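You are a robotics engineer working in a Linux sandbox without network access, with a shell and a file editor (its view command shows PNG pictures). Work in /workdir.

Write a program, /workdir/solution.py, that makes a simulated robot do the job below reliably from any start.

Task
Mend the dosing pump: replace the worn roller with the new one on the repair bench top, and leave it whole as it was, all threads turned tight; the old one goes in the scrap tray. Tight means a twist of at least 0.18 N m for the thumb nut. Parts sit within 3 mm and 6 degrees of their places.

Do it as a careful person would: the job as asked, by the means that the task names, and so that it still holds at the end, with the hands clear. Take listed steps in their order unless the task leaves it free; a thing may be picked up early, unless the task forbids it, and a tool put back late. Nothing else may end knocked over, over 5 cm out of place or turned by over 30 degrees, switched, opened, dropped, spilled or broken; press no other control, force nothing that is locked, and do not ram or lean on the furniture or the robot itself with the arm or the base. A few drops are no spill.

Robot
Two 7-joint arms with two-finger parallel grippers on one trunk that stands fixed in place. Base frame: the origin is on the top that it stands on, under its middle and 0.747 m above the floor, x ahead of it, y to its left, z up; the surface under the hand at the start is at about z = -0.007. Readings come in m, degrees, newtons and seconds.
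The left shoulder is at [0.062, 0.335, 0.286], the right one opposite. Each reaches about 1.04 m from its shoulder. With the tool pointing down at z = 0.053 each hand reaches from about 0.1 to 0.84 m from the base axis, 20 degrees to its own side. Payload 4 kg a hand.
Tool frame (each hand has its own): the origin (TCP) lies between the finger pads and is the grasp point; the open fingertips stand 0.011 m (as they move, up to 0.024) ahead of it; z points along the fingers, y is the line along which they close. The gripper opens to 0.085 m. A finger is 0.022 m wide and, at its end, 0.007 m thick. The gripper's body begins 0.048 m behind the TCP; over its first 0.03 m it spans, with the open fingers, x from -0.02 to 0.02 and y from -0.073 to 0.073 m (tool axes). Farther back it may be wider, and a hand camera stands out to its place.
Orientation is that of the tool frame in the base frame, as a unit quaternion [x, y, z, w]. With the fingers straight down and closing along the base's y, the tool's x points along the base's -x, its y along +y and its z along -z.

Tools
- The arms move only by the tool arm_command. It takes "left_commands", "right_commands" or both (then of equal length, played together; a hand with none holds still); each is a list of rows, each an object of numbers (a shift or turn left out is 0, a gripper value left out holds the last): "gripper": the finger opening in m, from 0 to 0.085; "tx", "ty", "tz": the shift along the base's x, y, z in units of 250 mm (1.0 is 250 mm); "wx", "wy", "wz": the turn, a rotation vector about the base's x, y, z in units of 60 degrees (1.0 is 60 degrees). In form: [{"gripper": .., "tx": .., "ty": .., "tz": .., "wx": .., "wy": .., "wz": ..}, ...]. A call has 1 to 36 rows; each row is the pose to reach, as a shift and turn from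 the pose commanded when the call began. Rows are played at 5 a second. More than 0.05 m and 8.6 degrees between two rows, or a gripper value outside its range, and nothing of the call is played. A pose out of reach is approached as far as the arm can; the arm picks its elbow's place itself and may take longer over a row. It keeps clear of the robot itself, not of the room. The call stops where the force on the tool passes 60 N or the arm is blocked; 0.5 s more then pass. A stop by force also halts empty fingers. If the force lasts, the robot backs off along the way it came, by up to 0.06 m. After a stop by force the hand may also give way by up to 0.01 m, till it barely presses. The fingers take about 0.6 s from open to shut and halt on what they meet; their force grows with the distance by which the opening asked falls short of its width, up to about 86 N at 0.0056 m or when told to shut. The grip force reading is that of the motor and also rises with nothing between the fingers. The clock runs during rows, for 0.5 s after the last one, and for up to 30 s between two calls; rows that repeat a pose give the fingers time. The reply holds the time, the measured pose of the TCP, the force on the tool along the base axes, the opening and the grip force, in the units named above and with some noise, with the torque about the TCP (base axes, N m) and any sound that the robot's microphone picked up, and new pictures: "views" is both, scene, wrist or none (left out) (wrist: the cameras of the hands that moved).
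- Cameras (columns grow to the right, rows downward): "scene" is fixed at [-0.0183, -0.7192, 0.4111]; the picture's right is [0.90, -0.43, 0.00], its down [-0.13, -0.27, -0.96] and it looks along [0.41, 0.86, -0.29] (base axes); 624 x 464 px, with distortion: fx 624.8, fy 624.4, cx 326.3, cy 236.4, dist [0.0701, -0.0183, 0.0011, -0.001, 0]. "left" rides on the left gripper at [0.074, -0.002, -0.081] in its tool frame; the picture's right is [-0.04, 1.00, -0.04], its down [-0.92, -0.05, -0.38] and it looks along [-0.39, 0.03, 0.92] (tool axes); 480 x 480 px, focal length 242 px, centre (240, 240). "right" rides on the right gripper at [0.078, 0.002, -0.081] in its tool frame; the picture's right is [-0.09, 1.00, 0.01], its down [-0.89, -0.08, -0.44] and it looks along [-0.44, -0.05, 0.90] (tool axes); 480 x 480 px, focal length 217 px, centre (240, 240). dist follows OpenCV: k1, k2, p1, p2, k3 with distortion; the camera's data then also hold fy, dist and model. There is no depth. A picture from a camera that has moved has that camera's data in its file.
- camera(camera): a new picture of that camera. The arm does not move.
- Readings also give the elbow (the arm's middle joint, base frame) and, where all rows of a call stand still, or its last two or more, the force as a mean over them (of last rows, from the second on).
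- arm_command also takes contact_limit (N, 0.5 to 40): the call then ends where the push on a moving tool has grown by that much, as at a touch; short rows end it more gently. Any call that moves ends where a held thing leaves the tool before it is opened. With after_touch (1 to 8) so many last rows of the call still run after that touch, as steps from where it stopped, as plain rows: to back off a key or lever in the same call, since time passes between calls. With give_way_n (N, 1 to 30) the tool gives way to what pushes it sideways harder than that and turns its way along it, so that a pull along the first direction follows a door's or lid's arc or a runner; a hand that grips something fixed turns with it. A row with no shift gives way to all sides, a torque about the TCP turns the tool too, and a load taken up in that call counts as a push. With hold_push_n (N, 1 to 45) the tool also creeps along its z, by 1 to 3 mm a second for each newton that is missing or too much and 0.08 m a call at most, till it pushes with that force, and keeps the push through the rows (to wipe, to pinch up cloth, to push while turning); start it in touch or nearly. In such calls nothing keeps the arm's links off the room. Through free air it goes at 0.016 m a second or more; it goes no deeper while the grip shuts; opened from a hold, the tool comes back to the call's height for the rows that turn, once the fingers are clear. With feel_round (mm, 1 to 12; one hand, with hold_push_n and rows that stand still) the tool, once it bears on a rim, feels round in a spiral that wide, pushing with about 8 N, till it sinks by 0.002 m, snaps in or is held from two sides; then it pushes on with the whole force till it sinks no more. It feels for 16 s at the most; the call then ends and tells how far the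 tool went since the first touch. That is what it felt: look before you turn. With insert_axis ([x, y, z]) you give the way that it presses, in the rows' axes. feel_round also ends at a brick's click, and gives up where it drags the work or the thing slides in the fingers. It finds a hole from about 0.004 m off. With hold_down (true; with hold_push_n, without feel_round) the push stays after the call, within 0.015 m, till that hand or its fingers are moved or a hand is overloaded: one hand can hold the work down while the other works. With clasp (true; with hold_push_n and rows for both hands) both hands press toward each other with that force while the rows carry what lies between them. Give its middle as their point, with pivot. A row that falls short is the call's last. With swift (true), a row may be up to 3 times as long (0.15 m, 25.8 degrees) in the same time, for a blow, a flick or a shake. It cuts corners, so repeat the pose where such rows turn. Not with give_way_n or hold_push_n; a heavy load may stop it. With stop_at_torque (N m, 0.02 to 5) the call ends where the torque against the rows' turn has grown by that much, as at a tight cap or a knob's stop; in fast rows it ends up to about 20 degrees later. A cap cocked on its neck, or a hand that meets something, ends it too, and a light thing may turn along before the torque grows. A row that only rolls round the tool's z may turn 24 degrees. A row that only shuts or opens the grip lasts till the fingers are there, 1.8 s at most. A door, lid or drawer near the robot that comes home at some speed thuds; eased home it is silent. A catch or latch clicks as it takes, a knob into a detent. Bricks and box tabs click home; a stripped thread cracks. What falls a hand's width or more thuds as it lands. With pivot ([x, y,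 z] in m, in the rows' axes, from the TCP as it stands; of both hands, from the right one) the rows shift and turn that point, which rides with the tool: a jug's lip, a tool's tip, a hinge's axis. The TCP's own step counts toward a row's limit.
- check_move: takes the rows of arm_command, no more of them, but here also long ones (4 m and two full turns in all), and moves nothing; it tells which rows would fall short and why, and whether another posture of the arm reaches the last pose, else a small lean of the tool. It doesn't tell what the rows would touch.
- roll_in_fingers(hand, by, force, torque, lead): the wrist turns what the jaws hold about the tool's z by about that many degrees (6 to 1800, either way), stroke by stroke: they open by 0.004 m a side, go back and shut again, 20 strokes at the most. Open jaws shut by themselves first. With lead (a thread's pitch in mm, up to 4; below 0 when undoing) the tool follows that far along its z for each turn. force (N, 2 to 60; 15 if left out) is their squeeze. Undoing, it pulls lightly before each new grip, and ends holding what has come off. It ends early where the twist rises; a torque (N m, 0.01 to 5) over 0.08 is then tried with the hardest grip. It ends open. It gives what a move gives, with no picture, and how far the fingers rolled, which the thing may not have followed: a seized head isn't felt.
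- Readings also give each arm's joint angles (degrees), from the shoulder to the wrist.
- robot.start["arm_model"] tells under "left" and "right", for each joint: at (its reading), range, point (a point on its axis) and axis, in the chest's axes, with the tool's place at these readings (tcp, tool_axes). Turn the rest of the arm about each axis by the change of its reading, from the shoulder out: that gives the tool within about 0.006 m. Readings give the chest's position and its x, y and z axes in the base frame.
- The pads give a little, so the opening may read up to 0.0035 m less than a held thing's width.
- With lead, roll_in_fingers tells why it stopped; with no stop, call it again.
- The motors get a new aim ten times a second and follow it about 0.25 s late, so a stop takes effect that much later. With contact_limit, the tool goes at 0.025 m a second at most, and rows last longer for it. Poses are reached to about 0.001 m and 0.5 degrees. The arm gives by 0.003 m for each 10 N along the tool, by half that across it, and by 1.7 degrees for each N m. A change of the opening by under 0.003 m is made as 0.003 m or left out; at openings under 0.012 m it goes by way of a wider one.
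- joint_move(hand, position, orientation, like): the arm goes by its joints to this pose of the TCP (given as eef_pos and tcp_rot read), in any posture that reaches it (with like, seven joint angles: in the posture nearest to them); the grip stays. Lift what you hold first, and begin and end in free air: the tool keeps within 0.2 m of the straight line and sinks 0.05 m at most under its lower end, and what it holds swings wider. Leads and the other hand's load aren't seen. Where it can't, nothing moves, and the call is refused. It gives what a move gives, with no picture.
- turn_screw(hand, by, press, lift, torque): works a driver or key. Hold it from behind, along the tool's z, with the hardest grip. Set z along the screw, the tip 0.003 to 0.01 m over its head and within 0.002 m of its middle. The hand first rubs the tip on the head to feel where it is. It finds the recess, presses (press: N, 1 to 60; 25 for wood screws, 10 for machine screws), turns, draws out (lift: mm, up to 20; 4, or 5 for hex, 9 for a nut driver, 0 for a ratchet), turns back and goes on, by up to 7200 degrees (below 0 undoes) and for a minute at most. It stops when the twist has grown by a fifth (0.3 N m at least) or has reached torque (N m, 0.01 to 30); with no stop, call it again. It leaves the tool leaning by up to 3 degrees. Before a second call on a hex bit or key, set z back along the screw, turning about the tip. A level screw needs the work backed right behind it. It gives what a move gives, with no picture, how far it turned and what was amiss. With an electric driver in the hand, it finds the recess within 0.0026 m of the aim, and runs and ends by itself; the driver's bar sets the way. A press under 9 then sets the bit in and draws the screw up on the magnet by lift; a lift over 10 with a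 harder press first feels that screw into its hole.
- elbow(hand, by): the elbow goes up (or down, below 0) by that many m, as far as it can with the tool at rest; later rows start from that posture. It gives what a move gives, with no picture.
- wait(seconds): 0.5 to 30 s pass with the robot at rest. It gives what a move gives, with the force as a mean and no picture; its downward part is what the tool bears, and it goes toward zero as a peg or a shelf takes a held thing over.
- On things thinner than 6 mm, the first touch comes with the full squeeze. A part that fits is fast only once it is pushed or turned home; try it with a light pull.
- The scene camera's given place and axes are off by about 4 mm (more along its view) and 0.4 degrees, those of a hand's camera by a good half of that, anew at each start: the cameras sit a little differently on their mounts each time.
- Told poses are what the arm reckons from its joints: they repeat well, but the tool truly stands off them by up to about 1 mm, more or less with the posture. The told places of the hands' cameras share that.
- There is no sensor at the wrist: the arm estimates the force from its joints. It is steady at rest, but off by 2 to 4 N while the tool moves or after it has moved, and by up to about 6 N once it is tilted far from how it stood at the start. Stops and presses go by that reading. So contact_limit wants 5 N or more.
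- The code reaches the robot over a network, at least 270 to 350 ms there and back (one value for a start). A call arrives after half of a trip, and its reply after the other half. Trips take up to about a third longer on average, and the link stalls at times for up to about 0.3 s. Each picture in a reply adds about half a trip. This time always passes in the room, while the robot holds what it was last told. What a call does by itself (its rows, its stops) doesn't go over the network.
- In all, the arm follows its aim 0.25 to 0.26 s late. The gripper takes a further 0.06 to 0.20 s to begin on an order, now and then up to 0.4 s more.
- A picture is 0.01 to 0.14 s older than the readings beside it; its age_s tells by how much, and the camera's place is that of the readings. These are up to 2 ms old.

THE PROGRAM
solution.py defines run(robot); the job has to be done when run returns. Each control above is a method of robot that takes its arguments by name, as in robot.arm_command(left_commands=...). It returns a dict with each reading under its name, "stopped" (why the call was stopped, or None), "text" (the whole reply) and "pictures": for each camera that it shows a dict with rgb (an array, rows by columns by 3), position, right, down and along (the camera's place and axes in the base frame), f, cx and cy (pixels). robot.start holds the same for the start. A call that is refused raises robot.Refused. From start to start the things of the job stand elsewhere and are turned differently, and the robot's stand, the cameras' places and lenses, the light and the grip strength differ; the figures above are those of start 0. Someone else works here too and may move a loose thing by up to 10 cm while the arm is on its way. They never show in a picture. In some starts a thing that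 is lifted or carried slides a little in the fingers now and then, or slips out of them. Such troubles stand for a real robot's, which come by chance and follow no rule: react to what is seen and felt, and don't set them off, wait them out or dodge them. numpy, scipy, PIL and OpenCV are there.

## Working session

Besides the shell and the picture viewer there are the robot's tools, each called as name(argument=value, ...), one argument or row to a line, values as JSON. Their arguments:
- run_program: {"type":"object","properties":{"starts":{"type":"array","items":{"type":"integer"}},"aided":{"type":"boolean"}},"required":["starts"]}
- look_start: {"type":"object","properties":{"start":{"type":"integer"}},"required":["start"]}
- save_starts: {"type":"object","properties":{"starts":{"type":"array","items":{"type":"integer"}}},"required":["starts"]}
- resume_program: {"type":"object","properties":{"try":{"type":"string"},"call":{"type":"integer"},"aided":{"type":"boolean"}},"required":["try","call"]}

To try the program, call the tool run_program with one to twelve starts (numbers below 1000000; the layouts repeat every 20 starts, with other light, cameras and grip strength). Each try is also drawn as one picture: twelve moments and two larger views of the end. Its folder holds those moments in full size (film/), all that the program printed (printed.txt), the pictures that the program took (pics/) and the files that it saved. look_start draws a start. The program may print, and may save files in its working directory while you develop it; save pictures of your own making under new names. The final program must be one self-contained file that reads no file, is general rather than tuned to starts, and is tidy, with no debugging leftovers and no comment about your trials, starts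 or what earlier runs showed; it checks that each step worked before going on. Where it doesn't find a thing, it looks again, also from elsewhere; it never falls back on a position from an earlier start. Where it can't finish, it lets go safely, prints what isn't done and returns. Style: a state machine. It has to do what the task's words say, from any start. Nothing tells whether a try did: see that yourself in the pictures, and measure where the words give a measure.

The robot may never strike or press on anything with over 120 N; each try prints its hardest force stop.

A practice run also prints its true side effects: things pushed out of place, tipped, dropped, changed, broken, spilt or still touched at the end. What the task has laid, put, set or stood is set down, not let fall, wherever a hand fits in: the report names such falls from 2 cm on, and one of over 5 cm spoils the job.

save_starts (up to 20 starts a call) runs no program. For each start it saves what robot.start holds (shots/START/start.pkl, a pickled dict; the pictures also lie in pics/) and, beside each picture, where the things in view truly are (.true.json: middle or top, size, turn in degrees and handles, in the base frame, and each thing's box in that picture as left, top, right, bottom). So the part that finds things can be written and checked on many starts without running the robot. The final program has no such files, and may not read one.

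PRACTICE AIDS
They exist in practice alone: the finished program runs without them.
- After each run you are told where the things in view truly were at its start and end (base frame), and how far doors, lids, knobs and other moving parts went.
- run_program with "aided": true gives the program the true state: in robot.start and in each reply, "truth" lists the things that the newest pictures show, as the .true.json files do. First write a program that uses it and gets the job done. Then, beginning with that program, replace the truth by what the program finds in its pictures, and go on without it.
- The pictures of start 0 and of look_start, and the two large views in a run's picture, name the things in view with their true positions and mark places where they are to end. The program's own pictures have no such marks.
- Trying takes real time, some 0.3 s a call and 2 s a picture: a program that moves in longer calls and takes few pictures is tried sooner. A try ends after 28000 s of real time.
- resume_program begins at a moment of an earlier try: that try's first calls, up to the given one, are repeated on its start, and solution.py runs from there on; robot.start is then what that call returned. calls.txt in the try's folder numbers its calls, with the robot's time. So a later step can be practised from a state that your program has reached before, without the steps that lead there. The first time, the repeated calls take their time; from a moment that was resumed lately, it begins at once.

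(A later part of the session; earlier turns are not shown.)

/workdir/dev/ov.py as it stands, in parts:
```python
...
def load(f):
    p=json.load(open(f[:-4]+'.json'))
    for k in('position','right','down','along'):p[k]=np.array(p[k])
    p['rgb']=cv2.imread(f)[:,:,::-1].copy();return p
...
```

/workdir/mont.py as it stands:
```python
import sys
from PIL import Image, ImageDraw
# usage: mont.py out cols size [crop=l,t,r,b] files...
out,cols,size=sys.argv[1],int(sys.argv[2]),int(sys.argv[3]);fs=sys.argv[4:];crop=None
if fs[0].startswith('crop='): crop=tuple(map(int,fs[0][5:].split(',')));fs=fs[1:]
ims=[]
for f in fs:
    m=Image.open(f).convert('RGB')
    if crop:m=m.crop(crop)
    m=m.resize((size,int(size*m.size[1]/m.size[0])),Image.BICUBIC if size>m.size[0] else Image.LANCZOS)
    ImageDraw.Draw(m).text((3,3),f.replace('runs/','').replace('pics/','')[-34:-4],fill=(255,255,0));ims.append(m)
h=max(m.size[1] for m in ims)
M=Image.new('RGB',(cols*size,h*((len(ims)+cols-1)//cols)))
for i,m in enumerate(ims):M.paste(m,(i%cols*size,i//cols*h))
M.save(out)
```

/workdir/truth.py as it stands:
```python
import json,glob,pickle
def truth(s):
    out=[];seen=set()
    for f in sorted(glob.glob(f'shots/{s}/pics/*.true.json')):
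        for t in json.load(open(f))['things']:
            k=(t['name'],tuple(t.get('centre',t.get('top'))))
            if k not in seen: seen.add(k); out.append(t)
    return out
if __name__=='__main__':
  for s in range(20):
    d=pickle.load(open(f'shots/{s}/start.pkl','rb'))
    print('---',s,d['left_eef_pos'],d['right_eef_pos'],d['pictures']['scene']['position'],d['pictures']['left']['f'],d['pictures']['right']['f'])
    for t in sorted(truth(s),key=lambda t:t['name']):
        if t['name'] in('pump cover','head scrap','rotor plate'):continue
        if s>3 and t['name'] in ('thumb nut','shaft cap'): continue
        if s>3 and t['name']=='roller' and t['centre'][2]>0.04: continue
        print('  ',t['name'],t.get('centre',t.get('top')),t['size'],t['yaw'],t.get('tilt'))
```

save_starts(
  starts=[20,21,22,23,24,25,26,27,28,29,1004,1019,50004,50019,777705,999991,999992,999993,999994,999995],
)

```text
shots/20: start.pkl, pics/000_scene.true.json, pics/000_right.true.json, pics/000_left.true.json
shots/21: start.pkl, pics/000_scene.true.json, pics/000_right.true.json, pics/000_left.true.json
shots/22: start.pkl, pics/000_scene.true.json, pics/000_right.true.json, pics/000_left.true.json
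shots/23: start.pkl, pics/000_scene.true.json, pics/000_right.true.json, pics/000_left.true.json
shots/24: start.pkl, pics/000_scene.true.json, pics/000_right.true.json, pics/000_left.true.json
shots/25: start.pkl, pics/000_scene.true.json, pics/000_right.true.json, pics/000_left.true.json
shots/26: start.pkl, pics/000_scene.true.json, pics/000_right.true.json, pics/000_left.true.json
shots/27: start.pkl, pics/000_scene.true.json, pics/000_right.true.json, pics/000_left.true.json
shots/28: start.pkl, pics/000_scene.true.json, pics/000_right.true.json, pics/000_left.true.json
shots/29: start.pkl, pics/000_scene.true.json, pics/000_right.true.json, pics/000_left.true.json
shots/1004: start.pkl, pics/000_scene.true.json, pics/000_right.true.json, pics/000_left.true.json
shots/1019: start.pkl, pics/000_scene.true.json, pics/000_right.true.json, pics/000_left.true.json
shots/50004: start.pkl, pics/000_scene.true.json, pics/000_right.true.json, pics/000_left.true.json
shots/50019: start.pkl, pics/000_scene.true.json, pics/000_right.true.json, pics/000_left.true.json
shots/777705: start.pkl, pics/000_scene.true.json, pics/000_right.true.json, pics/000_left.true.json
shots/999991: start.pkl, pics/000_scene.true.json, pics/000_right.true.json, pics/000_left.true.json
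shots/999992: start.pkl, pics/000_scene.true.json, pics/000_right.true.json, pics/000_left.true.json
shots/999993: start.pkl, pics/000_scene.true.json, pics/000_right.true.json, pics/000_left.true.json
shots/999994: start.pkl, pics/000_scene.true.json, pics/000_right.true.json, pics/000_left.true.json
shots/999995: start.pkl, pics/000_scene.true.json, pics/000_right.true.json, pics/000_left.true.json
```

```bash
cd /workdir; python3 -c "
import pickle,numpy as np
from truth import truth
for s in [0,20,1,21,22,23,4,24,1004,50004,5,25,777705,26,27,28,29,19,1019,50019,999991,999992,999993,999994,999995]:
    d=pickle.load(open(f'shots/{s}/start.pkl','rb'))
    T=truth(s);b=[t for t in T if t['name']=='pump body'][0];w=[t for t in T if t['name']=='worn roller'][0];c=[t for t in T if t['name']=='shaft cap'][0]
    v=np.subtract(w['centre'],c['centre'])
    print(s,b['centre'],b['yaw'],b['size'][1],b['foot_top_z'][0],round((np.degrees(np.arctan2(v[1],v[0]))-b['yaw'])%360),[(t['centre'][:2],t['tilt']) for t in T if t['name']=='roller' and t['centre'][2]<.04],[t['top'][:2] for t in T if t['name']=='head scrap'])
"; ps aux | head; cat runs/004_start0/calls.txt | sed -n '1,3p;$p'
```

```text
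0 [0.287, -0.126, 0.052] -84.0 0.17 -0.007 268 [([0.412, -0.19], 0)] [[0.358, 0.172]]
20 [0.287, -0.126, 0.052] -84.0 0.17 -0.007 268 [([0.412, -0.19], 0)] [[0.358, 0.172]]
1 [0.55, -0.006, 0.05] -169.0 0.167 -0.007 268 [([0.299, 0.117], 0)] [[0.734, 0.018]]
21 [0.55, -0.006, 0.05] -169.0 0.167 -0.007 268 [([0.299, 0.117], 0)] [[0.734, 0.018]]
22 [0.41, -0.033, 0.056] 160.0 0.183 -0.006 271 [([0.16, 0.061], 0)] [[0.656, -0.007]]
23 [0.3, -0.1, 0.049] -78.0 0.173 -0.01 269 [([0.446, -0.209], 0)] [[0.363, 0.187]]
4 [0.309, -0.101, 0.056] -94.0 0.186 -0.007 270 [([0.085, -0.101], 0)] [[0.195, 0.139]]
24 [0.309, -0.101, 0.056] -94.0 0.186 -0.007 270 [([0.085, -0.101], 0)] [[0.195, 0.139]]
1004 [0.309, -0.101, 0.056] -94.0 0.186 -0.007 270 [([0.085, -0.101], 0)] [[0.195, 0.139]]
50004 [0.309, -0.101, 0.056] -94.0 0.186 -0.007 270 [([0.085, -0.101], 0)] [[0.195, 0.139]]
5 [0.537, 0.057, 0.061] -167.0 0.183 -0.001 270 [([0.467, -0.093], 0)] [[0.733, 0.086]]
25 [0.537, 0.057, 0.061] -167.0 0.183 -0.001 270 [([0.467, -0.093], 0)] [[0.733, 0.086]]
777705 [0.537, 0.057, 0.061] -167.0 0.183 -0.001 270 [([0.467, -0.093], 0)] [[0.733, 0.086]]
26 [0.534, 0.014, 0.059] -172.0 0.185 -0.004 270 [([0.387, 0.017], 0)] [[0.795, 0.021]]
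27 [0.504, -0.008, 0.052] -170.0 0.165 -0.004 269 [([0.352, 0.06], 0)] [[0.695, 0.062]]
28 [0.479, -0.014, 0.051] -9.0 0.163 -0.005 270 [([0.593, -0.021], 0)] [[0.31, -0.15]]
29 [0.556, 0.028, 0.053] 169.0 0.172 -0.006 270 [([0.465, -0.151], 0)] [[0.749, -0.069]]
19 [0.506, -0.034, 0.048] -18.0 0.167 -0.009 269 [([0.791, -0.01], 0)] [[0.291, -0.003]]
1019 [0.506, -0.034, 0.048] -18.0 0.167 -0.009 269 [([0.791, -0.01], 0)] [[0.291, -0.003]]
50019 [0.506, -0.034, 0.048] -18.0 0.167 -0.009 269 [([0.791, -0.01], 0)] [[0.291, -0.003]]
999991 [0.525, 0.098, 0.057] -172.0 0.169 -0.001 271 [([0.394, 0.055], 0)] [[0.824, 0.059]]
999992 [0.519, -0.034, 0.051] -173.0 0.163 -0.005 272 [([0.411, 0.154], 0)] [[0.806, 0.035]]
999993 [0.503, 0.028, 0.051] 157.0 0.171 -0.007 270 [([0.285, 0.078], 0)] [[0.767, -0.017]]
999994 [0.495, -0.006, 0.061] -168.0 0.184 -0.002 271 [([0.371, -0.039], 0)] [[0.718, 0.087]]
999995 [0.496, -0.096, 0.056] -3.0 0.175 -0.003 269 [([0.583, 0.043], 0)] [[0.219, -0.042]]
USER       PID %CPU %MEM    VSZ   RSS TTY      STAT START   TIME COMMAND
root         1  0.2  0.3  65612 13432 ?        S<Ll 09:11   0:04 /process_api --firecracker-init --addr 0.0.0.0:2024 --max-ws-buffer-size 32768 --block-local-connections --log-vsock-port 5002 --control-vsock-port 5001 --listen-vsock-port 2024 --tcp-readiness-only --auth-required
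root         2  0.0  0.0      0     0 ?        S    09:11   0:00 [kthreadd]
root         3  0.0  0.0      0     0 ?        S    09:11   0:00 [pool_workqueue_release]
root         4  0.0  0.0      0     0 ?        I<   09:11   0:00 [kworker/R-rcu_gp]
root         5  0.0  0.0      0     0 ?        I<   09:11   0:00 [kworker/R-sync_wq]
root         6  0.0  0.0      0     0 ?        I<   09:11   0:00 [kworker/R-kvfree_rcu_reclaim]
root         7  0.0  0.0      0     0 ?        I<   09:11   0:00 [kworker/R-slub_flushwq]
root         8  0.0  0.0      0     0 ?        I<   09:11   0:00 [kworker/R-netns]
root        10  0.0  0.0      0     0 ?        I<   09:11   0:00 [kworker/0:0H-kblockd]
1 3.1 s arm_command
2 5.1 s arm_command
3 8.4 s arm_command
47 266.0 s arm_command
```

```bash
cd /workdir; python3 -c "
import pickle,glob
for f in sorted(glob.glob('shots/*/start.pkl')):
    d=pickle.load(open(f,'rb'))
    print(f.split('/')[1],[(p.get('model'),p['rgb'].shape[:2]) for p in d['pictures'].values()])
" | cut -d' ' -f2- | sort | uniq -c
cat > dev/core0.py <<'E'
import numpy as np, cv2, time
from scipy.spatial.transform import Rotation as Rot
def wrap(a): return (a+180.0)%360.0-180.0
def unit(deg): return np.array([np.cos(np.radians(deg)),np.sin(np.radians(deg))])
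def bearing(v): return float(np.degrees(np.arctan2(v[1],v[0])))
def tool_rot(heading,pitch=0.0):
    return Rot.from_euler('z',heading,degrees=True)*Rot.from_euler('x',180,degrees=True)*Rot.from_euler('y',pitch,degrees=True)
def extra(o): return [l[:200] for l in o['text'].split('\n') if not l.startswith(('left_','right_','chest','time','left joints','right joints'))]
def find(o,name): return [t for t in o.get('truth',[]) if t['name']==name]
class Arm:
    def __init__(s,robot,hand):
        s.robot=robot;s.hand=hand;s.side=1 if hand=='left' else -1
        s.shoulder=np.array([0.06,0.33*s.side]);s.t0=time.time()
        s.take(robot.start,None)
    def take(s,o,tag=''):
        h=s.hand
        s.o=o;s.pos=np.array(o[h+'_eef_pos']);s.rot=Rot.from_quat(o[h+'_tcp_rot']);s.width=o[h+'_gripper_width']
        s.force=np.array(o[h+'_force']);s.torque=np.array(o[h+'_torque']);s.joints=np.array(o[h+'_joint angles'])
        s.heading=wrap(bearing(s.rot.apply([0,1,0]))+90)
        z=s.rot.apply([0,0,1]);s.pitch=float(np.degrees(np.arctan2(z[:2]@unit(s.heading),-z[2])))
        if tag is not None:
            print('%s %s t=%.1f/%.0f'%(h[0],tag,o['time_s'],time.time()-s.t0),(s.pos*1000).round(1).tolist(),'h%.1f p%.1f r%.1f'%(s.heading,s.pitch,np.degrees(s.rot.apply([0,1,0])[2])),'w%.1f gf%.0f'%(s.width*1000,o[h+'_gripper_force']),'F',s.force.tolist(),'Tz',s.torque[2],'q',s.joints.round().astype(int).tolist(),o['stopped'] or '',extra(o) or '')
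        return o
    def row(s,pos,rot,grip=None):
        v=np.r_[(np.asarray(pos)-s.pos)/0.25,(rot*s.rot.inv()).as_rotvec(degrees=True)/60]
        r=dict(zip(('tx','ty','tz','wx','wy','wz'),map(float,v)))
        if grip is not None:r['gripper']=float(grip)
        return r
    def send(s,rows,tag='mv',**k):
        return s.take(s.robot.arm_command(**{s.hand+'_commands':rows},**k),tag)
    def outward(s,p): return bearing(np.asarray(p)[:2]-s.shoulder)
    def move(s,pos,heading=None,pitch=0.0,grip=None,step=0.04,tag='mv',**k):
        pos=np.asarray(pos,float)
        heading=s.heading if heading is None else heading
        while True:
            a0,a1=s.outward(s.pos),s.outward(pos)
            now=-s.side*s.joints[6];now+=wrap(s.heading-a0-now)
            turn=wrap(heading-a1)-now+wrap(a1-a0)
            if abs(wrap(turn))<15: turn=wrap(turn)
            n=int(max(1,np.ceil(np.linalg.norm(pos-s.pos)/step),np.ceil((np.hypot(turn,pitch-s.pitch)+1)/7.8)))
            rows=[s.row(s.pos+(pos-s.pos)*f,tool_rot(s.heading+turn*f,s.pitch+(pitch-s.pitch)*f),grip) for f in np.arange(1,n+1)/n]
            o=s.send(rows[:36],tag,**k)
            if n<=36 or o['stopped']:return o
    def shift(s,d,n=1,hold=0,tag='shift',**k):
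        d=np.asarray(d,float)
        rows=[dict(zip(('tx','ty','tz'),map(float,d*min(i,n)/n/0.25))) for i in range(1,n+hold+1)]
        return s.send(rows,tag,**k)
    def grip(s,w,n=1): return s.send([{'gripper':float(w)}]*n,'grip')
    def spin(s,deg,step=23.5,**k):
        n=int(np.ceil(abs(deg)/step));z=-s.rot.apply([0,0,1])
        return s.send([dict(zip(('wx','wy','wz'),map(float,z*deg*i/n/60))) for i in range(1,n+1)],'spin',**k)
    def posture(s,pos,heading):
        a=s.outward(pos);r=np.linalg.norm(np.asarray(pos)[:2]-s.shoulder);h=pos[2]+0.31-0.286
        d=min(np.hypot(r,h),0.73);q4=np.degrees(np.arccos((d*d-0.421**2-0.314**2)/(2*0.421*0.314)))
        q2=np.degrees(np.arctan2(r,h)-np.arcsin(0.314*np.sin(np.radians(q4))/d))
        like=[-s.side*a,q2,0,q4,0,180-q2-q4,-s.side*wrap(heading-a)]
        return s.take(s.robot.joint_move(hand=s.hand,position=[float(v) for v in pos],orientation=tool_rot(heading).as_quat().tolist(),like=[float(v) for v in like]),'joint')
    def pic(s):
        o=s.robot.camera(camera=s.hand);s.truth=o.get('truth',[]);s.take(o,None);return o['pictures'][s.hand]
E
cat dev/core0.py > solution.py; cat >> solution.py <<'E'
def run(robot):
    arms={h:Arm(robot,h) for h in('left','right')}
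    for a in arms.values():
        a.move([*a.pos[:2],0.38])
    for a in arms.values():
        p=[0.42,0.33*a.side,0.38]
        try:a.posture(p,-90*a.side)
        except robot.Refused as e:print('REFUSED',e)
        a.pic()
    o=robot.camera(camera='scene')
    c=np.array((find(o,'shaft cap')+find(robot.start,'shaft cap'))[0]['centre'])
    a=arms['left' if c[1]>0 else 'right']
    out=a.outward(c)
    for rho in (-90,0,90):
        a.move([*(c[:2]-0.04*unit(out)+0.04*unit(out+rho)),0.34],out+rho,8);a.pic()
    for rho,pitch in ((135,0),(45,20),(-45,20),(-135,0)):
        a.move([*(c[:2]-(0.045-pitch*0.0012)*unit(out+rho)),0.18],out+rho,pitch);a.pic()
    a.move([*c[:2],0.18],out-150)
    a.spin(300);a.spin(-300)
E
```

```text
     40 [('radial', (464, 624)), (None, (480, 480)), (None, (480, 480))]
```

run_program(
  starts=[0,4,5,8],
  aided=true,
)

```text
start 0: the program crashed; ended at 7 s after 4 calls; force stops 0; side effects: none; picture: runs/006_start0/film.png
truly, at the start (base frame, m): roller middle [0.412, -0.19, 0.006], turned -104.0 degrees; roller middle [0.304, -0.146, 0.071], turned -84.0 degrees; roller middle [0.299, -0.102, 0.071], turned -84.0 degrees; rotor plate middle [0.282, -0.126, 0.092], turned -84.0 degrees; pump cover middle [0.3, -0.124, 0.093], turned -84.0 degrees; shaft cap middle [0.289, -0.126, 0.108], turned -84.0 degrees; thumb nut middle [0.351, -0.119, 0.092], turned -84.0 degrees; thumb nut middle [0.251, -0.075, 0.094], turned -58.0 degrees; thumb nut middle [0.263, -0.183, 0.092], turned -84.0 degrees; worn roller middle [0.263, -0.128, 0.071], turned -84.0 degrees; head scrap top [0.358, 0.172, -0.003], turned -97.0 degrees; leaflet middle [0.602, -0.06, 0.124], turned -88.0 degrees; pump body middle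 [0.287, -0.126, 0.052], turned -84.0 degrees; scrap tray middle [0.358, 0.172, 0.008], turned -97.0 degrees; leaflet middle [0.855, -0.103, 0.124], turned 85.0 degrees
truly, at the end (base frame, m): roller middle [0.412, -0.19, 0.006], turned -104.0 degrees; roller middle [0.304, -0.146, 0.071], turned -84.0 degrees; rotor plate middle [0.282, -0.126, 0.092], turned -84.0 degrees; pump cover middle [0.3, -0.124, 0.093], turned -84.0 degrees; shaft cap middle [0.289, -0.126, 0.108], turned -84.0 degrees; thumb nut middle [0.351, -0.119, 0.092], turned -84.0 degrees; thumb nut middle [0.251, -0.075, 0.094], turned -58.0 degrees; thumb nut middle [0.263, -0.183, 0.092], turned -84.0 degrees; worn roller middle [0.263, -0.128, 0.071], turned -84.0 degrees; head scrap top [0.358, 0.172, -0.003], turned -97.0 degrees; pump body middle [0.287, -0.126, 0.052], turned -84.0 degrees; scrap tray middle [0.358, 0.172, 0.008], turned -97.0 degrees
l mv t=1.3/1 [542.6, 21.7, 379.4] h-180.0 p0.0 r-0.1 w85.2 gf0 F [0.8, -3.4, 0.3] Tz 0.24 q [28, 40, -14, 36, 10, 105, 144]  
r mv t=2.6/1 [356.3, -291.2, 380.4] h-180.0 p-0.1 r0.1 w85.2 gf0 F [-0.1, -0.3, -1.0] Tz 0.02 q [111, -30, 65, 96, 27, 96, 134]  
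l joint t=6.3/3 [420.3, 330.3, 379.9] h-89.8 p0.0 r0.0 w85.2 gf0 F [2.1, -2.3, 1.4] Tz 0.1 q [3, 6, 3, 86, 0, 87, 91]  
Traceback (most recent call last):
  File "solution.py", line 68, in run
    a.pic()
    ~~~~~^^
  File "solution.py", line 59, in pic
    o=s.robot.camera(camera=s.hand);s.truth=o.get('truth',[]);s.take(o,None);return o['pictures'][s.hand]
                                                              ~~~~~~^^^^^^^^
  File "solution.py", line 17, in take
    s.o=o;s.pos=np.array(o[h+'_eef_pos']);s.rot=Rot.from_quat(o[h+'_tcp_rot']);s.width=o[h+'_gripper_width']
                         ~^^^^^^^^^^^^^^
KeyError: 'left_eef_pos'

start 4: the program crashed; ended at 6 s after 4 calls; force stops 0; side effects: none; picture: runs/006_start4/film.png
truly, at the start (base frame, m): roller middle [0.085, -0.101, 0.007], turned 113.0 degrees; roller middle [0.323, -0.126, 0.078], turned -94.0 degrees; roller middle [0.326, -0.078, 0.078], turned -94.0 degrees; rotor plate middle [0.304, -0.101, 0.1], turned -94.0 degrees; pump cover middle [0.324, -0.102, 0.102], turned -94.0 degrees; shaft cap middle [0.311, -0.101, 0.118], turned -94.0 degrees; thumb nut middle [0.379, -0.106, 0.102], turned -177.0 degrees; thumb nut middle [0.281, -0.039, 0.103], turned 166.0 degrees; thumb nut middle [0.272, -0.158, 0.101], turned 51.0 degrees; worn roller middle [0.283, -0.099, 0.078], turned -94.0 degrees; head scrap top [0.195, 0.139, -0.003], turned -56.0 degrees; leaflet middle [0.578, -0.005, 0.121], turned -89.0 degrees; pump body middle [0.309, -0.101, 0.056], turned -94.0 degrees
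truly, at the end (base frame, m): roller middle [0.085, -0.101, 0.007], turned 113.0 degrees; roller middle [0.323, -0.126, 0.078], turned -94.0 degrees; roller middle [0.326, -0.078, 0.078], turned -94.0 degrees; rotor plate middle [0.304, -0.101, 0.1], turned -94.0 degrees; pump cover middle [0.324, -0.102, 0.102], turned -94.0 degrees; shaft cap middle [0.311, -0.101, 0.118], turned -94.0 degrees; thumb nut middle [0.379, -0.106, 0.102], turned -177.0 degrees; thumb nut middle [0.281, -0.039, 0.103], turned 166.0 degrees; thumb nut middle [0.272, -0.158, 0.101], turned 51.0 degrees; worn roller middle [0.283, -0.099, 0.078], turned -94.0 degrees; head scrap top [0.195, 0.139, -0.003], turned -56.0 degrees
l mv t=0.9/1 [543.2, 28.5, 379.8] h179.8 p0.1 r-0.1 w85.3 gf0 F [0.9, 0.3, -0.3] Tz 0.03 q [28, 40, -13, 36, 8, 104, 145]  
r mv t=2.0/1 [457.7, -396.0, 380.3] h-180.0 p0.0 r0.0 w85.3 gf0 F [0.3, -0.3, 0.2] Tz -0.04 q [34, 17, 62, 81, -15, 91, -154]  
l joint t=5.8/3 [420.0, 330.0, 380.1] h-89.8 p-0.1 r-0.1 w85.3 gf0 F [1.8, -0.1, 1.0] Tz 0.11 q [1, 6, 2, 86, 0, 87, 90]  
Traceback (most recent call last):
  File "solution.py", line 68, in run
    a.pic()
    ~~~~~^^
  File "solution.py", line 59, in pic
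    o=s.robot.camera(camera=s.hand);s.truth=o.get('truth',[]);s.take(o,None);return o['pictures'][s.hand]
                                                              ~~~~~~^^^^^^^^
  File "solution.py", line 17, in take
    s.o=o;s.pos=np.array(o[h+'_eef_pos']);s.rot=Rot.from_quat(o[h+'_tcp_rot']);s.width=o[h+'_gripper_width']
                         ~^^^^^^^^^^^^^^
KeyError: 'left_eef_pos'

start 5: the program crashed; ended at 7 s after 4 calls; force stops 0; side effects: none; picture: runs/006_start5/film.png
truly, at the start (base frame, m): roller middle [0.467, -0.093, 0.012], turned 169.0 degrees; roller middle [0.517, 0.037, 0.082], turned -167.0 degrees; roller middle [0.563, 0.048, 0.082], turned -167.0 degrees; rotor plate middle [0.536, 0.063, 0.105], turned -167.0 degrees; pump cover middle [0.54, 0.044, 0.106], turned -167.0 degrees; shaft cap middle [0.537, 0.056, 0.122], turned -167.0 degrees; thumb nut middle [0.552, -0.01, 0.106], turned -110.0 degrees; thumb nut middle [0.587, 0.102, 0.107], turned 72.0 degrees; thumb nut middle [0.472, 0.076, 0.105], turned -167.0 degrees; worn roller middle [0.531, 0.083, 0.082], turned -167.0 degrees; head scrap top [0.733, 0.086, 0.002], turned -164.0 degrees; leaflet middle [0.471, -0.252, 0.141], turned 177.0 degrees; pump body middle [0.537, 0.057, 0.061], turned -167.0 degrees
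truly, at the end (base frame, m): roller middle [0.467, -0.093, 0.012], turned 169.0 degrees; roller middle [0.517, 0.037, 0.082], turned -167.0 degrees; roller middle [0.563, 0.048, 0.082], turned -167.0 degrees; rotor plate middle [0.536, 0.063, 0.105], turned -167.0 degrees; pump cover middle [0.54, 0.044, 0.106], turned -167.0 degrees; shaft cap middle [0.537, 0.056, 0.122], turned -167.0 degrees; thumb nut middle [0.552, -0.01, 0.106], turned -110.0 degrees; thumb nut middle [0.587, 0.102, 0.107], turned 72.0 degrees; thumb nut middle [0.472, 0.076, 0.105], turned -167.0 degrees; worn roller middle [0.531, 0.083, 0.082], turned -167.0 degrees; head scrap top [0.733, 0.086, 0.002], turned -164.0 degrees; leaflet middle [0.471, -0.252, 0.141], turned 177.0 degrees; pump body middle [0.537, 0.057, 0.061], turned -167.0 degrees
l mv t=0.9/1 [416.0, 194.6, 380.0] h-180.0 p0.0 r0.0 w85.0 gf0 F [0.7, -0.3, 1.0] Tz 0.1 q [-13, 13, -44, 82, 9, 88, 150]  
r mv t=2.0/1 [355.7, -123.2, 379.7] h-179.9 p0.0 r-0.1 w85.0 gf0 F [-0.1, 1.1, 1.3] Tz 0.13 q [15, 8, -23, 86, 3, 88, 142]  
l joint t=6.1/3 [420.2, 330.0, 380.0] h-90.0 p0.2 r0.0 w85.0 gf0 F [0.0, 1.5, -1.0] Tz 0.08 q [-1, 6, -1, 86, 0, 87, 90]  
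Traceback (most recent call last):
  File "solution.py", line 68, in run
    a.pic()
    ~~~~~^^
  File "solution.py", line 59, in pic
    o=s.robot.camera(camera=s.hand);s.truth=o.get('truth',[]);s.take(o,None);return o['pictures'][s.hand]
                                                              ~~~~~~^^^^^^^^
  File "solution.py", line 17, in take
    s.o=o;s.pos=np.array(o[h+'_eef_pos']);s.rot=Rot.from_quat(o[h+'_tcp_rot']);s.width=o[h+'_gripper_width']
                         ~^^^^^^^^^^^^^^
KeyError: 'left_eef_pos'

start 8: the program crashed; ended at 7 s after 4 calls; force stops 0; side effects: none; picture: runs/006_start8/film.png
truly, at the start (base frame, m): roller middle [0.593, -0.021, 0.008], turned 143.0 degrees; roller middle [0.502, -0.004, 0.07], turned -9.0 degrees; roller middle [0.46, 0.003, 0.07], turned -9.0 degrees; rotor plate middle [0.478, -0.019, 0.09], turned -9.0 degrees; pump cover middle [0.481, -0.002, 0.091], turned -9.0 degrees; shaft cap middle [0.479, -0.013, 0.105], turned -9.0 degrees; thumb nut middle [0.489, 0.047, 0.09], turned -9.0 degrees; thumb nut middle [0.423, -0.034, 0.091], turned -125.0 degrees; thumb nut middle [0.526, -0.051, 0.091], turned 140.0 degrees; worn roller middle [0.475, -0.037, 0.07], turned -9.0 degrees; head scrap top [0.31, -0.15, -0.001], turned -37.0 degrees; leaflet middle [0.456, 0.218, 0.135], turned 9.0 degrees; pump body middle [0.479, -0.014, 0.051], turned -9.0 degrees; scrap tray middle [0.31, -0.15, 0.01], turned -37.0 degrees
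truly, at the end (base frame, m): roller middle [0.593, -0.021, 0.008], turned 143.0 degrees; roller middle [0.502, -0.004, 0.07], turned -9.0 degrees; roller middle [0.46, 0.003, 0.07], turned -9.0 degrees; rotor plate middle [0.478, -0.019, 0.09], turned -9.0 degrees; pump cover middle [0.481, -0.002, 0.091], turned -9.0 degrees; shaft cap middle [0.479, -0.013, 0.105], turned -9.0 degrees; thumb nut middle [0.489, 0.047, 0.09], turned -9.0 degrees; thumb nut middle [0.423, -0.034, 0.091], turned -125.0 degrees; thumb nut middle [0.526, -0.051, 0.091], turned 140.0 degrees; worn roller middle [0.475, -0.037, 0.07], turned -9.0 degrees; head scrap top [0.31, -0.15, -0.001], turned -37.0 degrees; leaflet middle [0.456, 0.218, 0.135], turned 9.0 degrees; scrap tray middle [0.31, -0.15, 0.01], turned -37.0 degrees; pump body middle [0.479, -0.014, 0.051], turned -9.0 degrees; leaflet middle [0.472, 0.625, 0.135], turned -163.0 degrees
l mv t=1.1/1 [445.4, 113.0, 380.5] h-179.9 p-0.1 r-0.1 w85.3 gf0 F [-0.8, -1.6, 2.9] Tz -0.05 q [6, 21, -36, 71, 12, 92, 140]  
r mv t=2.3/1 [415.1, -198.7, 380.7] h179.9 p-0.2 r0.1 w85.3 gf0 F [-0.9, -1.3, -2.1] Tz -0.03 q [-23, 16, -58, 82, 13, 89, 146]  
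l joint t=5.9/3 [419.7, 329.9, 380.0] h-89.7 p0.0 r0.0 w85.3 gf0 F [0.6, -0.6, -0.3] Tz 0.09 q [-2, 6, -2, 86, 0, 87, 90]  
Traceback (most recent call last):
  File "solution.py", line 68, in run
    a.pic()
    ~~~~~^^
  File "solution.py", line 59, in pic
    o=s.robot.camera(camera=s.hand);s.truth=o.get('truth',[]);s.take(o,None);return o['pictures'][s.hand]
                                                              ~~~~~~^^^^^^^^
  File "solution.py", line 17, in take
    s.o=o;s.pos=np.array(o[h+'_eef_pos']);s.rot=Rot.from_quat(o[h+'_tcp_rot']);s.width=o[h+'_gripper_width']
                         ~^^^^^^^^^^^^^^
KeyError: 'left_eef_pos'
```

```bash
cd /workdir; ls -l --time-style=full-iso runs/*/printed.txt; for d in runs/00[5-8]*; do tail -1 $d/printed.txt; done
```

```text
-rw-r--r-- 1 agent agent 3900 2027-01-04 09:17:22.262702855 +0000 runs/002_start0/printed.txt
-rw-r--r-- 1 agent agent 2842 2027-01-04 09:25:30.201152864 +0000 runs/003_start0/printed.txt
-rw-r--r-- 1 agent agent 5218 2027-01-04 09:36:49.021181496 +0000 runs/004_start0/printed.txt
-rw-r--r-- 1 agent agent 1125 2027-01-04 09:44:45.089201575 +0000 runs/006_start0/printed.txt
-rw-r--r-- 1 agent agent 1124 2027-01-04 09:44:44.898124218 +0000 runs/006_start4/printed.txt
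-rw-r--r-- 1 agent agent 1121 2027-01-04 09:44:49.409201758 +0000 runs/006_start5/printed.txt
-rw-r--r-- 1 agent agent 1131 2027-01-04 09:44:50.061201785 +0000 runs/006_start8/printed.txt
KeyError: 'left_eef_pos'
KeyError: 'left_eef_pos'
KeyError: 'left_eef_pos'
KeyError: 'left_eef_pos'
```

```bash
cd /workdir; sed -i "s/s.truth=o.get('truth',\[\]);s.take(o,None);/s.truth=o.get('truth',[]);/" dev/core0.py solution.py
cat > /tmp/h.py <<'E'
import builtins
def print(*a):
    with open('log.txt','a') as f: builtins.print(*a,file=f)
E
cat /tmp/h.py >> dev/core0.py; cat /tmp/h.py >> solution.py
```

```text
(no output)
```

run_program(
  starts=[4,5],
  aided=true,
)

```text
start 4: the program ran to its end; ended at 59 s after 24 calls; force stops 0; side effects: none; picture: runs/007_start4/film.png
truly, at the start (base frame, m): roller middle [0.085, -0.101, 0.007], turned 113.0 degrees; roller middle [0.323, -0.126, 0.078], turned -94.0 degrees; roller middle [0.326, -0.078, 0.078], turned -94.0 degrees; rotor plate middle [0.304, -0.101, 0.1], turned -94.0 degrees; pump cover middle [0.324, -0.102, 0.102], turned -94.0 degrees; shaft cap middle [0.311, -0.101, 0.118], turned -94.0 degrees; thumb nut middle [0.379, -0.106, 0.102], turned -177.0 degrees; thumb nut middle [0.281, -0.039, 0.103], turned 166.0 degrees; thumb nut middle [0.272, -0.158, 0.101], turned 51.0 degrees; worn roller middle [0.283, -0.099, 0.078], turned -94.0 degrees; head scrap top [0.195, 0.139, -0.003], turned -56.0 degrees; leaflet middle [0.578, -0.005, 0.121], turned -89.0 degrees; pump body middle [0.309, -0.101, 0.056], turned -94.0 degrees
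truly, at the end (base frame, m): roller middle [0.085, -0.101, 0.007], turned 113.0 degrees; roller middle [0.323, -0.126, 0.078], turned -94.0 degrees; roller middle [0.326, -0.078, 0.078], turned -94.0 degrees; rotor plate middle [0.304, -0.101, 0.1], turned -94.0 degrees; pump cover middle [0.324, -0.102, 0.102], turned -94.0 degrees; shaft cap middle [0.311, -0.101, 0.118], turned -94.0 degrees; thumb nut middle [0.379, -0.106, 0.102], turned -177.0 degrees; thumb nut middle [0.281, -0.039, 0.103], turned 166.0 degrees; thumb nut middle [0.272, -0.158, 0.101], turned 51.0 degrees; worn roller middle [0.283, -0.099, 0.078], turned -94.0 degrees; head scrap top [0.195, 0.139, -0.003], turned -56.0 degrees; pump body middle [0.309, -0.101, 0.056], turned -94.0 degrees; leaflet middle [0.578, -0.005, 0.121], turned -89.0 degrees; scrap tray middle [0.195, 0.139, 0.008], turned -56.0 degrees

start 5: the program ran to its end; ended at 50 s after 24 calls; force stops 0; side effects: none; picture: runs/007_start5/film.png
truly, at the start (base frame, m): roller middle [0.467, -0.093, 0.012], turned 169.0 degrees; roller middle [0.517, 0.037, 0.082], turned -167.0 degrees; roller middle [0.563, 0.048, 0.082], turned -167.0 degrees; rotor plate middle [0.536, 0.063, 0.105], turned -167.0 degrees; pump cover middle [0.54, 0.044, 0.106], turned -167.0 degrees; shaft cap middle [0.537, 0.056, 0.122], turned -167.0 degrees; thumb nut middle [0.552, -0.01, 0.106], turned -110.0 degrees; thumb nut middle [0.587, 0.102, 0.107], turned 72.0 degrees; thumb nut middle [0.472, 0.076, 0.105], turned -167.0 degrees; worn roller middle [0.531, 0.083, 0.082], turned -167.0 degrees; head scrap top [0.733, 0.086, 0.002], turned -164.0 degrees; leaflet middle [0.471, -0.252, 0.141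], turned 177.0 degrees; pump body middle [0.537, 0.057, 0.061], turned -167.0 degrees
truly, at the end (base frame, m): roller middle [0.467, -0.093, 0.012], turned 169.0 degrees; roller middle [0.517, 0.037, 0.082], turned -167.0 degrees; roller middle [0.563, 0.048, 0.082], turned -167.0 degrees; rotor plate middle [0.536, 0.063, 0.105], turned -167.0 degrees; pump cover middle [0.54, 0.044, 0.106], turned -167.0 degrees; shaft cap middle [0.537, 0.056, 0.122], turned -167.0 degrees; thumb nut middle [0.552, -0.01, 0.106], turned -110.0 degrees; thumb nut middle [0.587, 0.102, 0.107], turned 72.0 degrees; thumb nut middle [0.472, 0.076, 0.105], turned -167.0 degrees; worn roller middle [0.531, 0.083, 0.082], turned -167.0 degrees; head scrap top [0.733, 0.086, 0.002], turned -164.0 degrees; pump body middle [0.537, 0.057, 0.061], turned -167.0 degrees; scrap tray middle [0.733, 0.086, 0.013], turned -164.0 degrees; leaflet middle [0.471, -0.252, 0.141], turned 177.0 degrees; leaflet middle [0.579, -0.541, 0.141], turned 5.0 degrees
```

```bash
cd /workdir; for d in runs/007*; do cut -c1-220 $d/log.txt | sed 's/w85.* q/q/' | tail -n +4; done; python3 mont.py pics/m.png 5 380 $(ls runs/007_start4/pics/*t.png | tail -n +3) runs/007_start4/pics/0*[1-9]_scene.png $(ls runs/007_start5/pics/*t.png | tail -n +3)
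```

```text
r joint t=19.6/10 [419.6, -330.1, 379.8] h90.0 p0.0 r0.2 q [0, 6, 0, 87, 0, 87, 90]  
r mv t=25.0/14 [309.1, -157.1, 339.7] h-47.6 p8.1 r-0.4 q [18, -1, -24, 102, 8, 79, -91]  
r mv t=28.8/16 [310.9, -100.9, 340.7] h42.7 p7.7 r0.2 q [20, -1, -22, 102, 0, 71, 1]  
r mv t=32.6/18 [254.5, -98.9, 339.3] h132.2 p8.3 r0.3 q [22, -1, -18, 102, -9, 79, 93]  
r mv t=35.3/20 [356.2, -102.5, 180.2] h177.5 p-0.1 r-0.2 q [21, 19, -21, 110, 9, 52, 131]  
r mv t=39.1/23 [309.5, -123.0, 180.3] h87.0 p20.0 r0.1 q [11, 8, -12, 130, -28, 36, 86]  
r mv t=43.7/26 [290.1, -99.6, 180.2] h-2.6 p20.1 r-0.2 q [76, 7, 16, 131, 28, 36, -85]  
r mv t=47.5/28 [313.7, -55.9, 180.0] h-92.4 p0.2 r-0.0 q [70, 19, 30, 112, -12, 52, -127]  
r mv t=49.4/30 [310.1, -101.3, 180.0] h-107.7 p-0.3 r0.0 q [70, 15, 34, 118, -11, 50, -137]  
r spin t=54.6/33 [310.4, -101.0, 179.9] h-167.7 p-0.0 r0.5 q [-10, 56, -98, 116, 56, 81, 87]  
r spin t=59.1/35 [310.5, -100.5, 179.7] h-108.0 p-0.4 r-0.4 q [101, 44, 96, 119, -47, 73, -94]  
r joint t=10.2/6 [419.6, -330.3, 380.1] h90.0 p0.1 r0.1 q [-2, 6, -2, 86, 0, 87, 90]  
l mv t=14.6/9 [482.2, 42.1, 340.9] h-119.8 p7.8 r0.1 q [21, 29, -16, 64, 0, 88, 85]  
l mv t=19.3/11 [537.0, 54.8, 338.8] h-30.1 p8.2 r-0.2 q [34, 27, 6, 66, -3, 79, 2]  
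l mv t=23.2/14 [522.1, 110.8, 339.8] h60.3 p7.8 r0.1 q [45, 28, 27, 65, -5, 88, -81]  
l mv t=25.8/16 [549.2, 12.5, 180.5] h105.4 p0.1 r-0.1 q [49, 45, 33, 67, -24, 74, -123]  
l mv t=29.6/19 [516.2, 50.3, 180.4] h14.9 p20.2 r-0.2 q [54, 30, 20, 96, 9, 44, -58]  
l mv t=33.4/21 [531.5, 76.6, 179.3] h-74.8 p19.9 r0.2 q [-1, 34, -31, 94, 2, 44, 50]  
l mv t=37.1/23 [580.8, 67.9, 180.2] h-165.1 p-0.1 r-0.2 q [8, 49, -42, 66, 31, 76, 118]  
l mv t=39.3/25 [536.8, 56.4, 180.0] h-179.7 p0.1 r0.2 q [7, 47, -46, 74, 33, 73, 127]  
l spin t=44.8/28 [536.4, 55.7, 180.3] h120.1 p-0.1 r-0.1 q [62, 52, 69, 77, -48, 82, -116]  
l spin t=50.3/31 [536.6, 56.2, 180.3] h-180.0 p0.3 r-0.2 q [0, 56, -69, 73, 51, 83, 116]  
```

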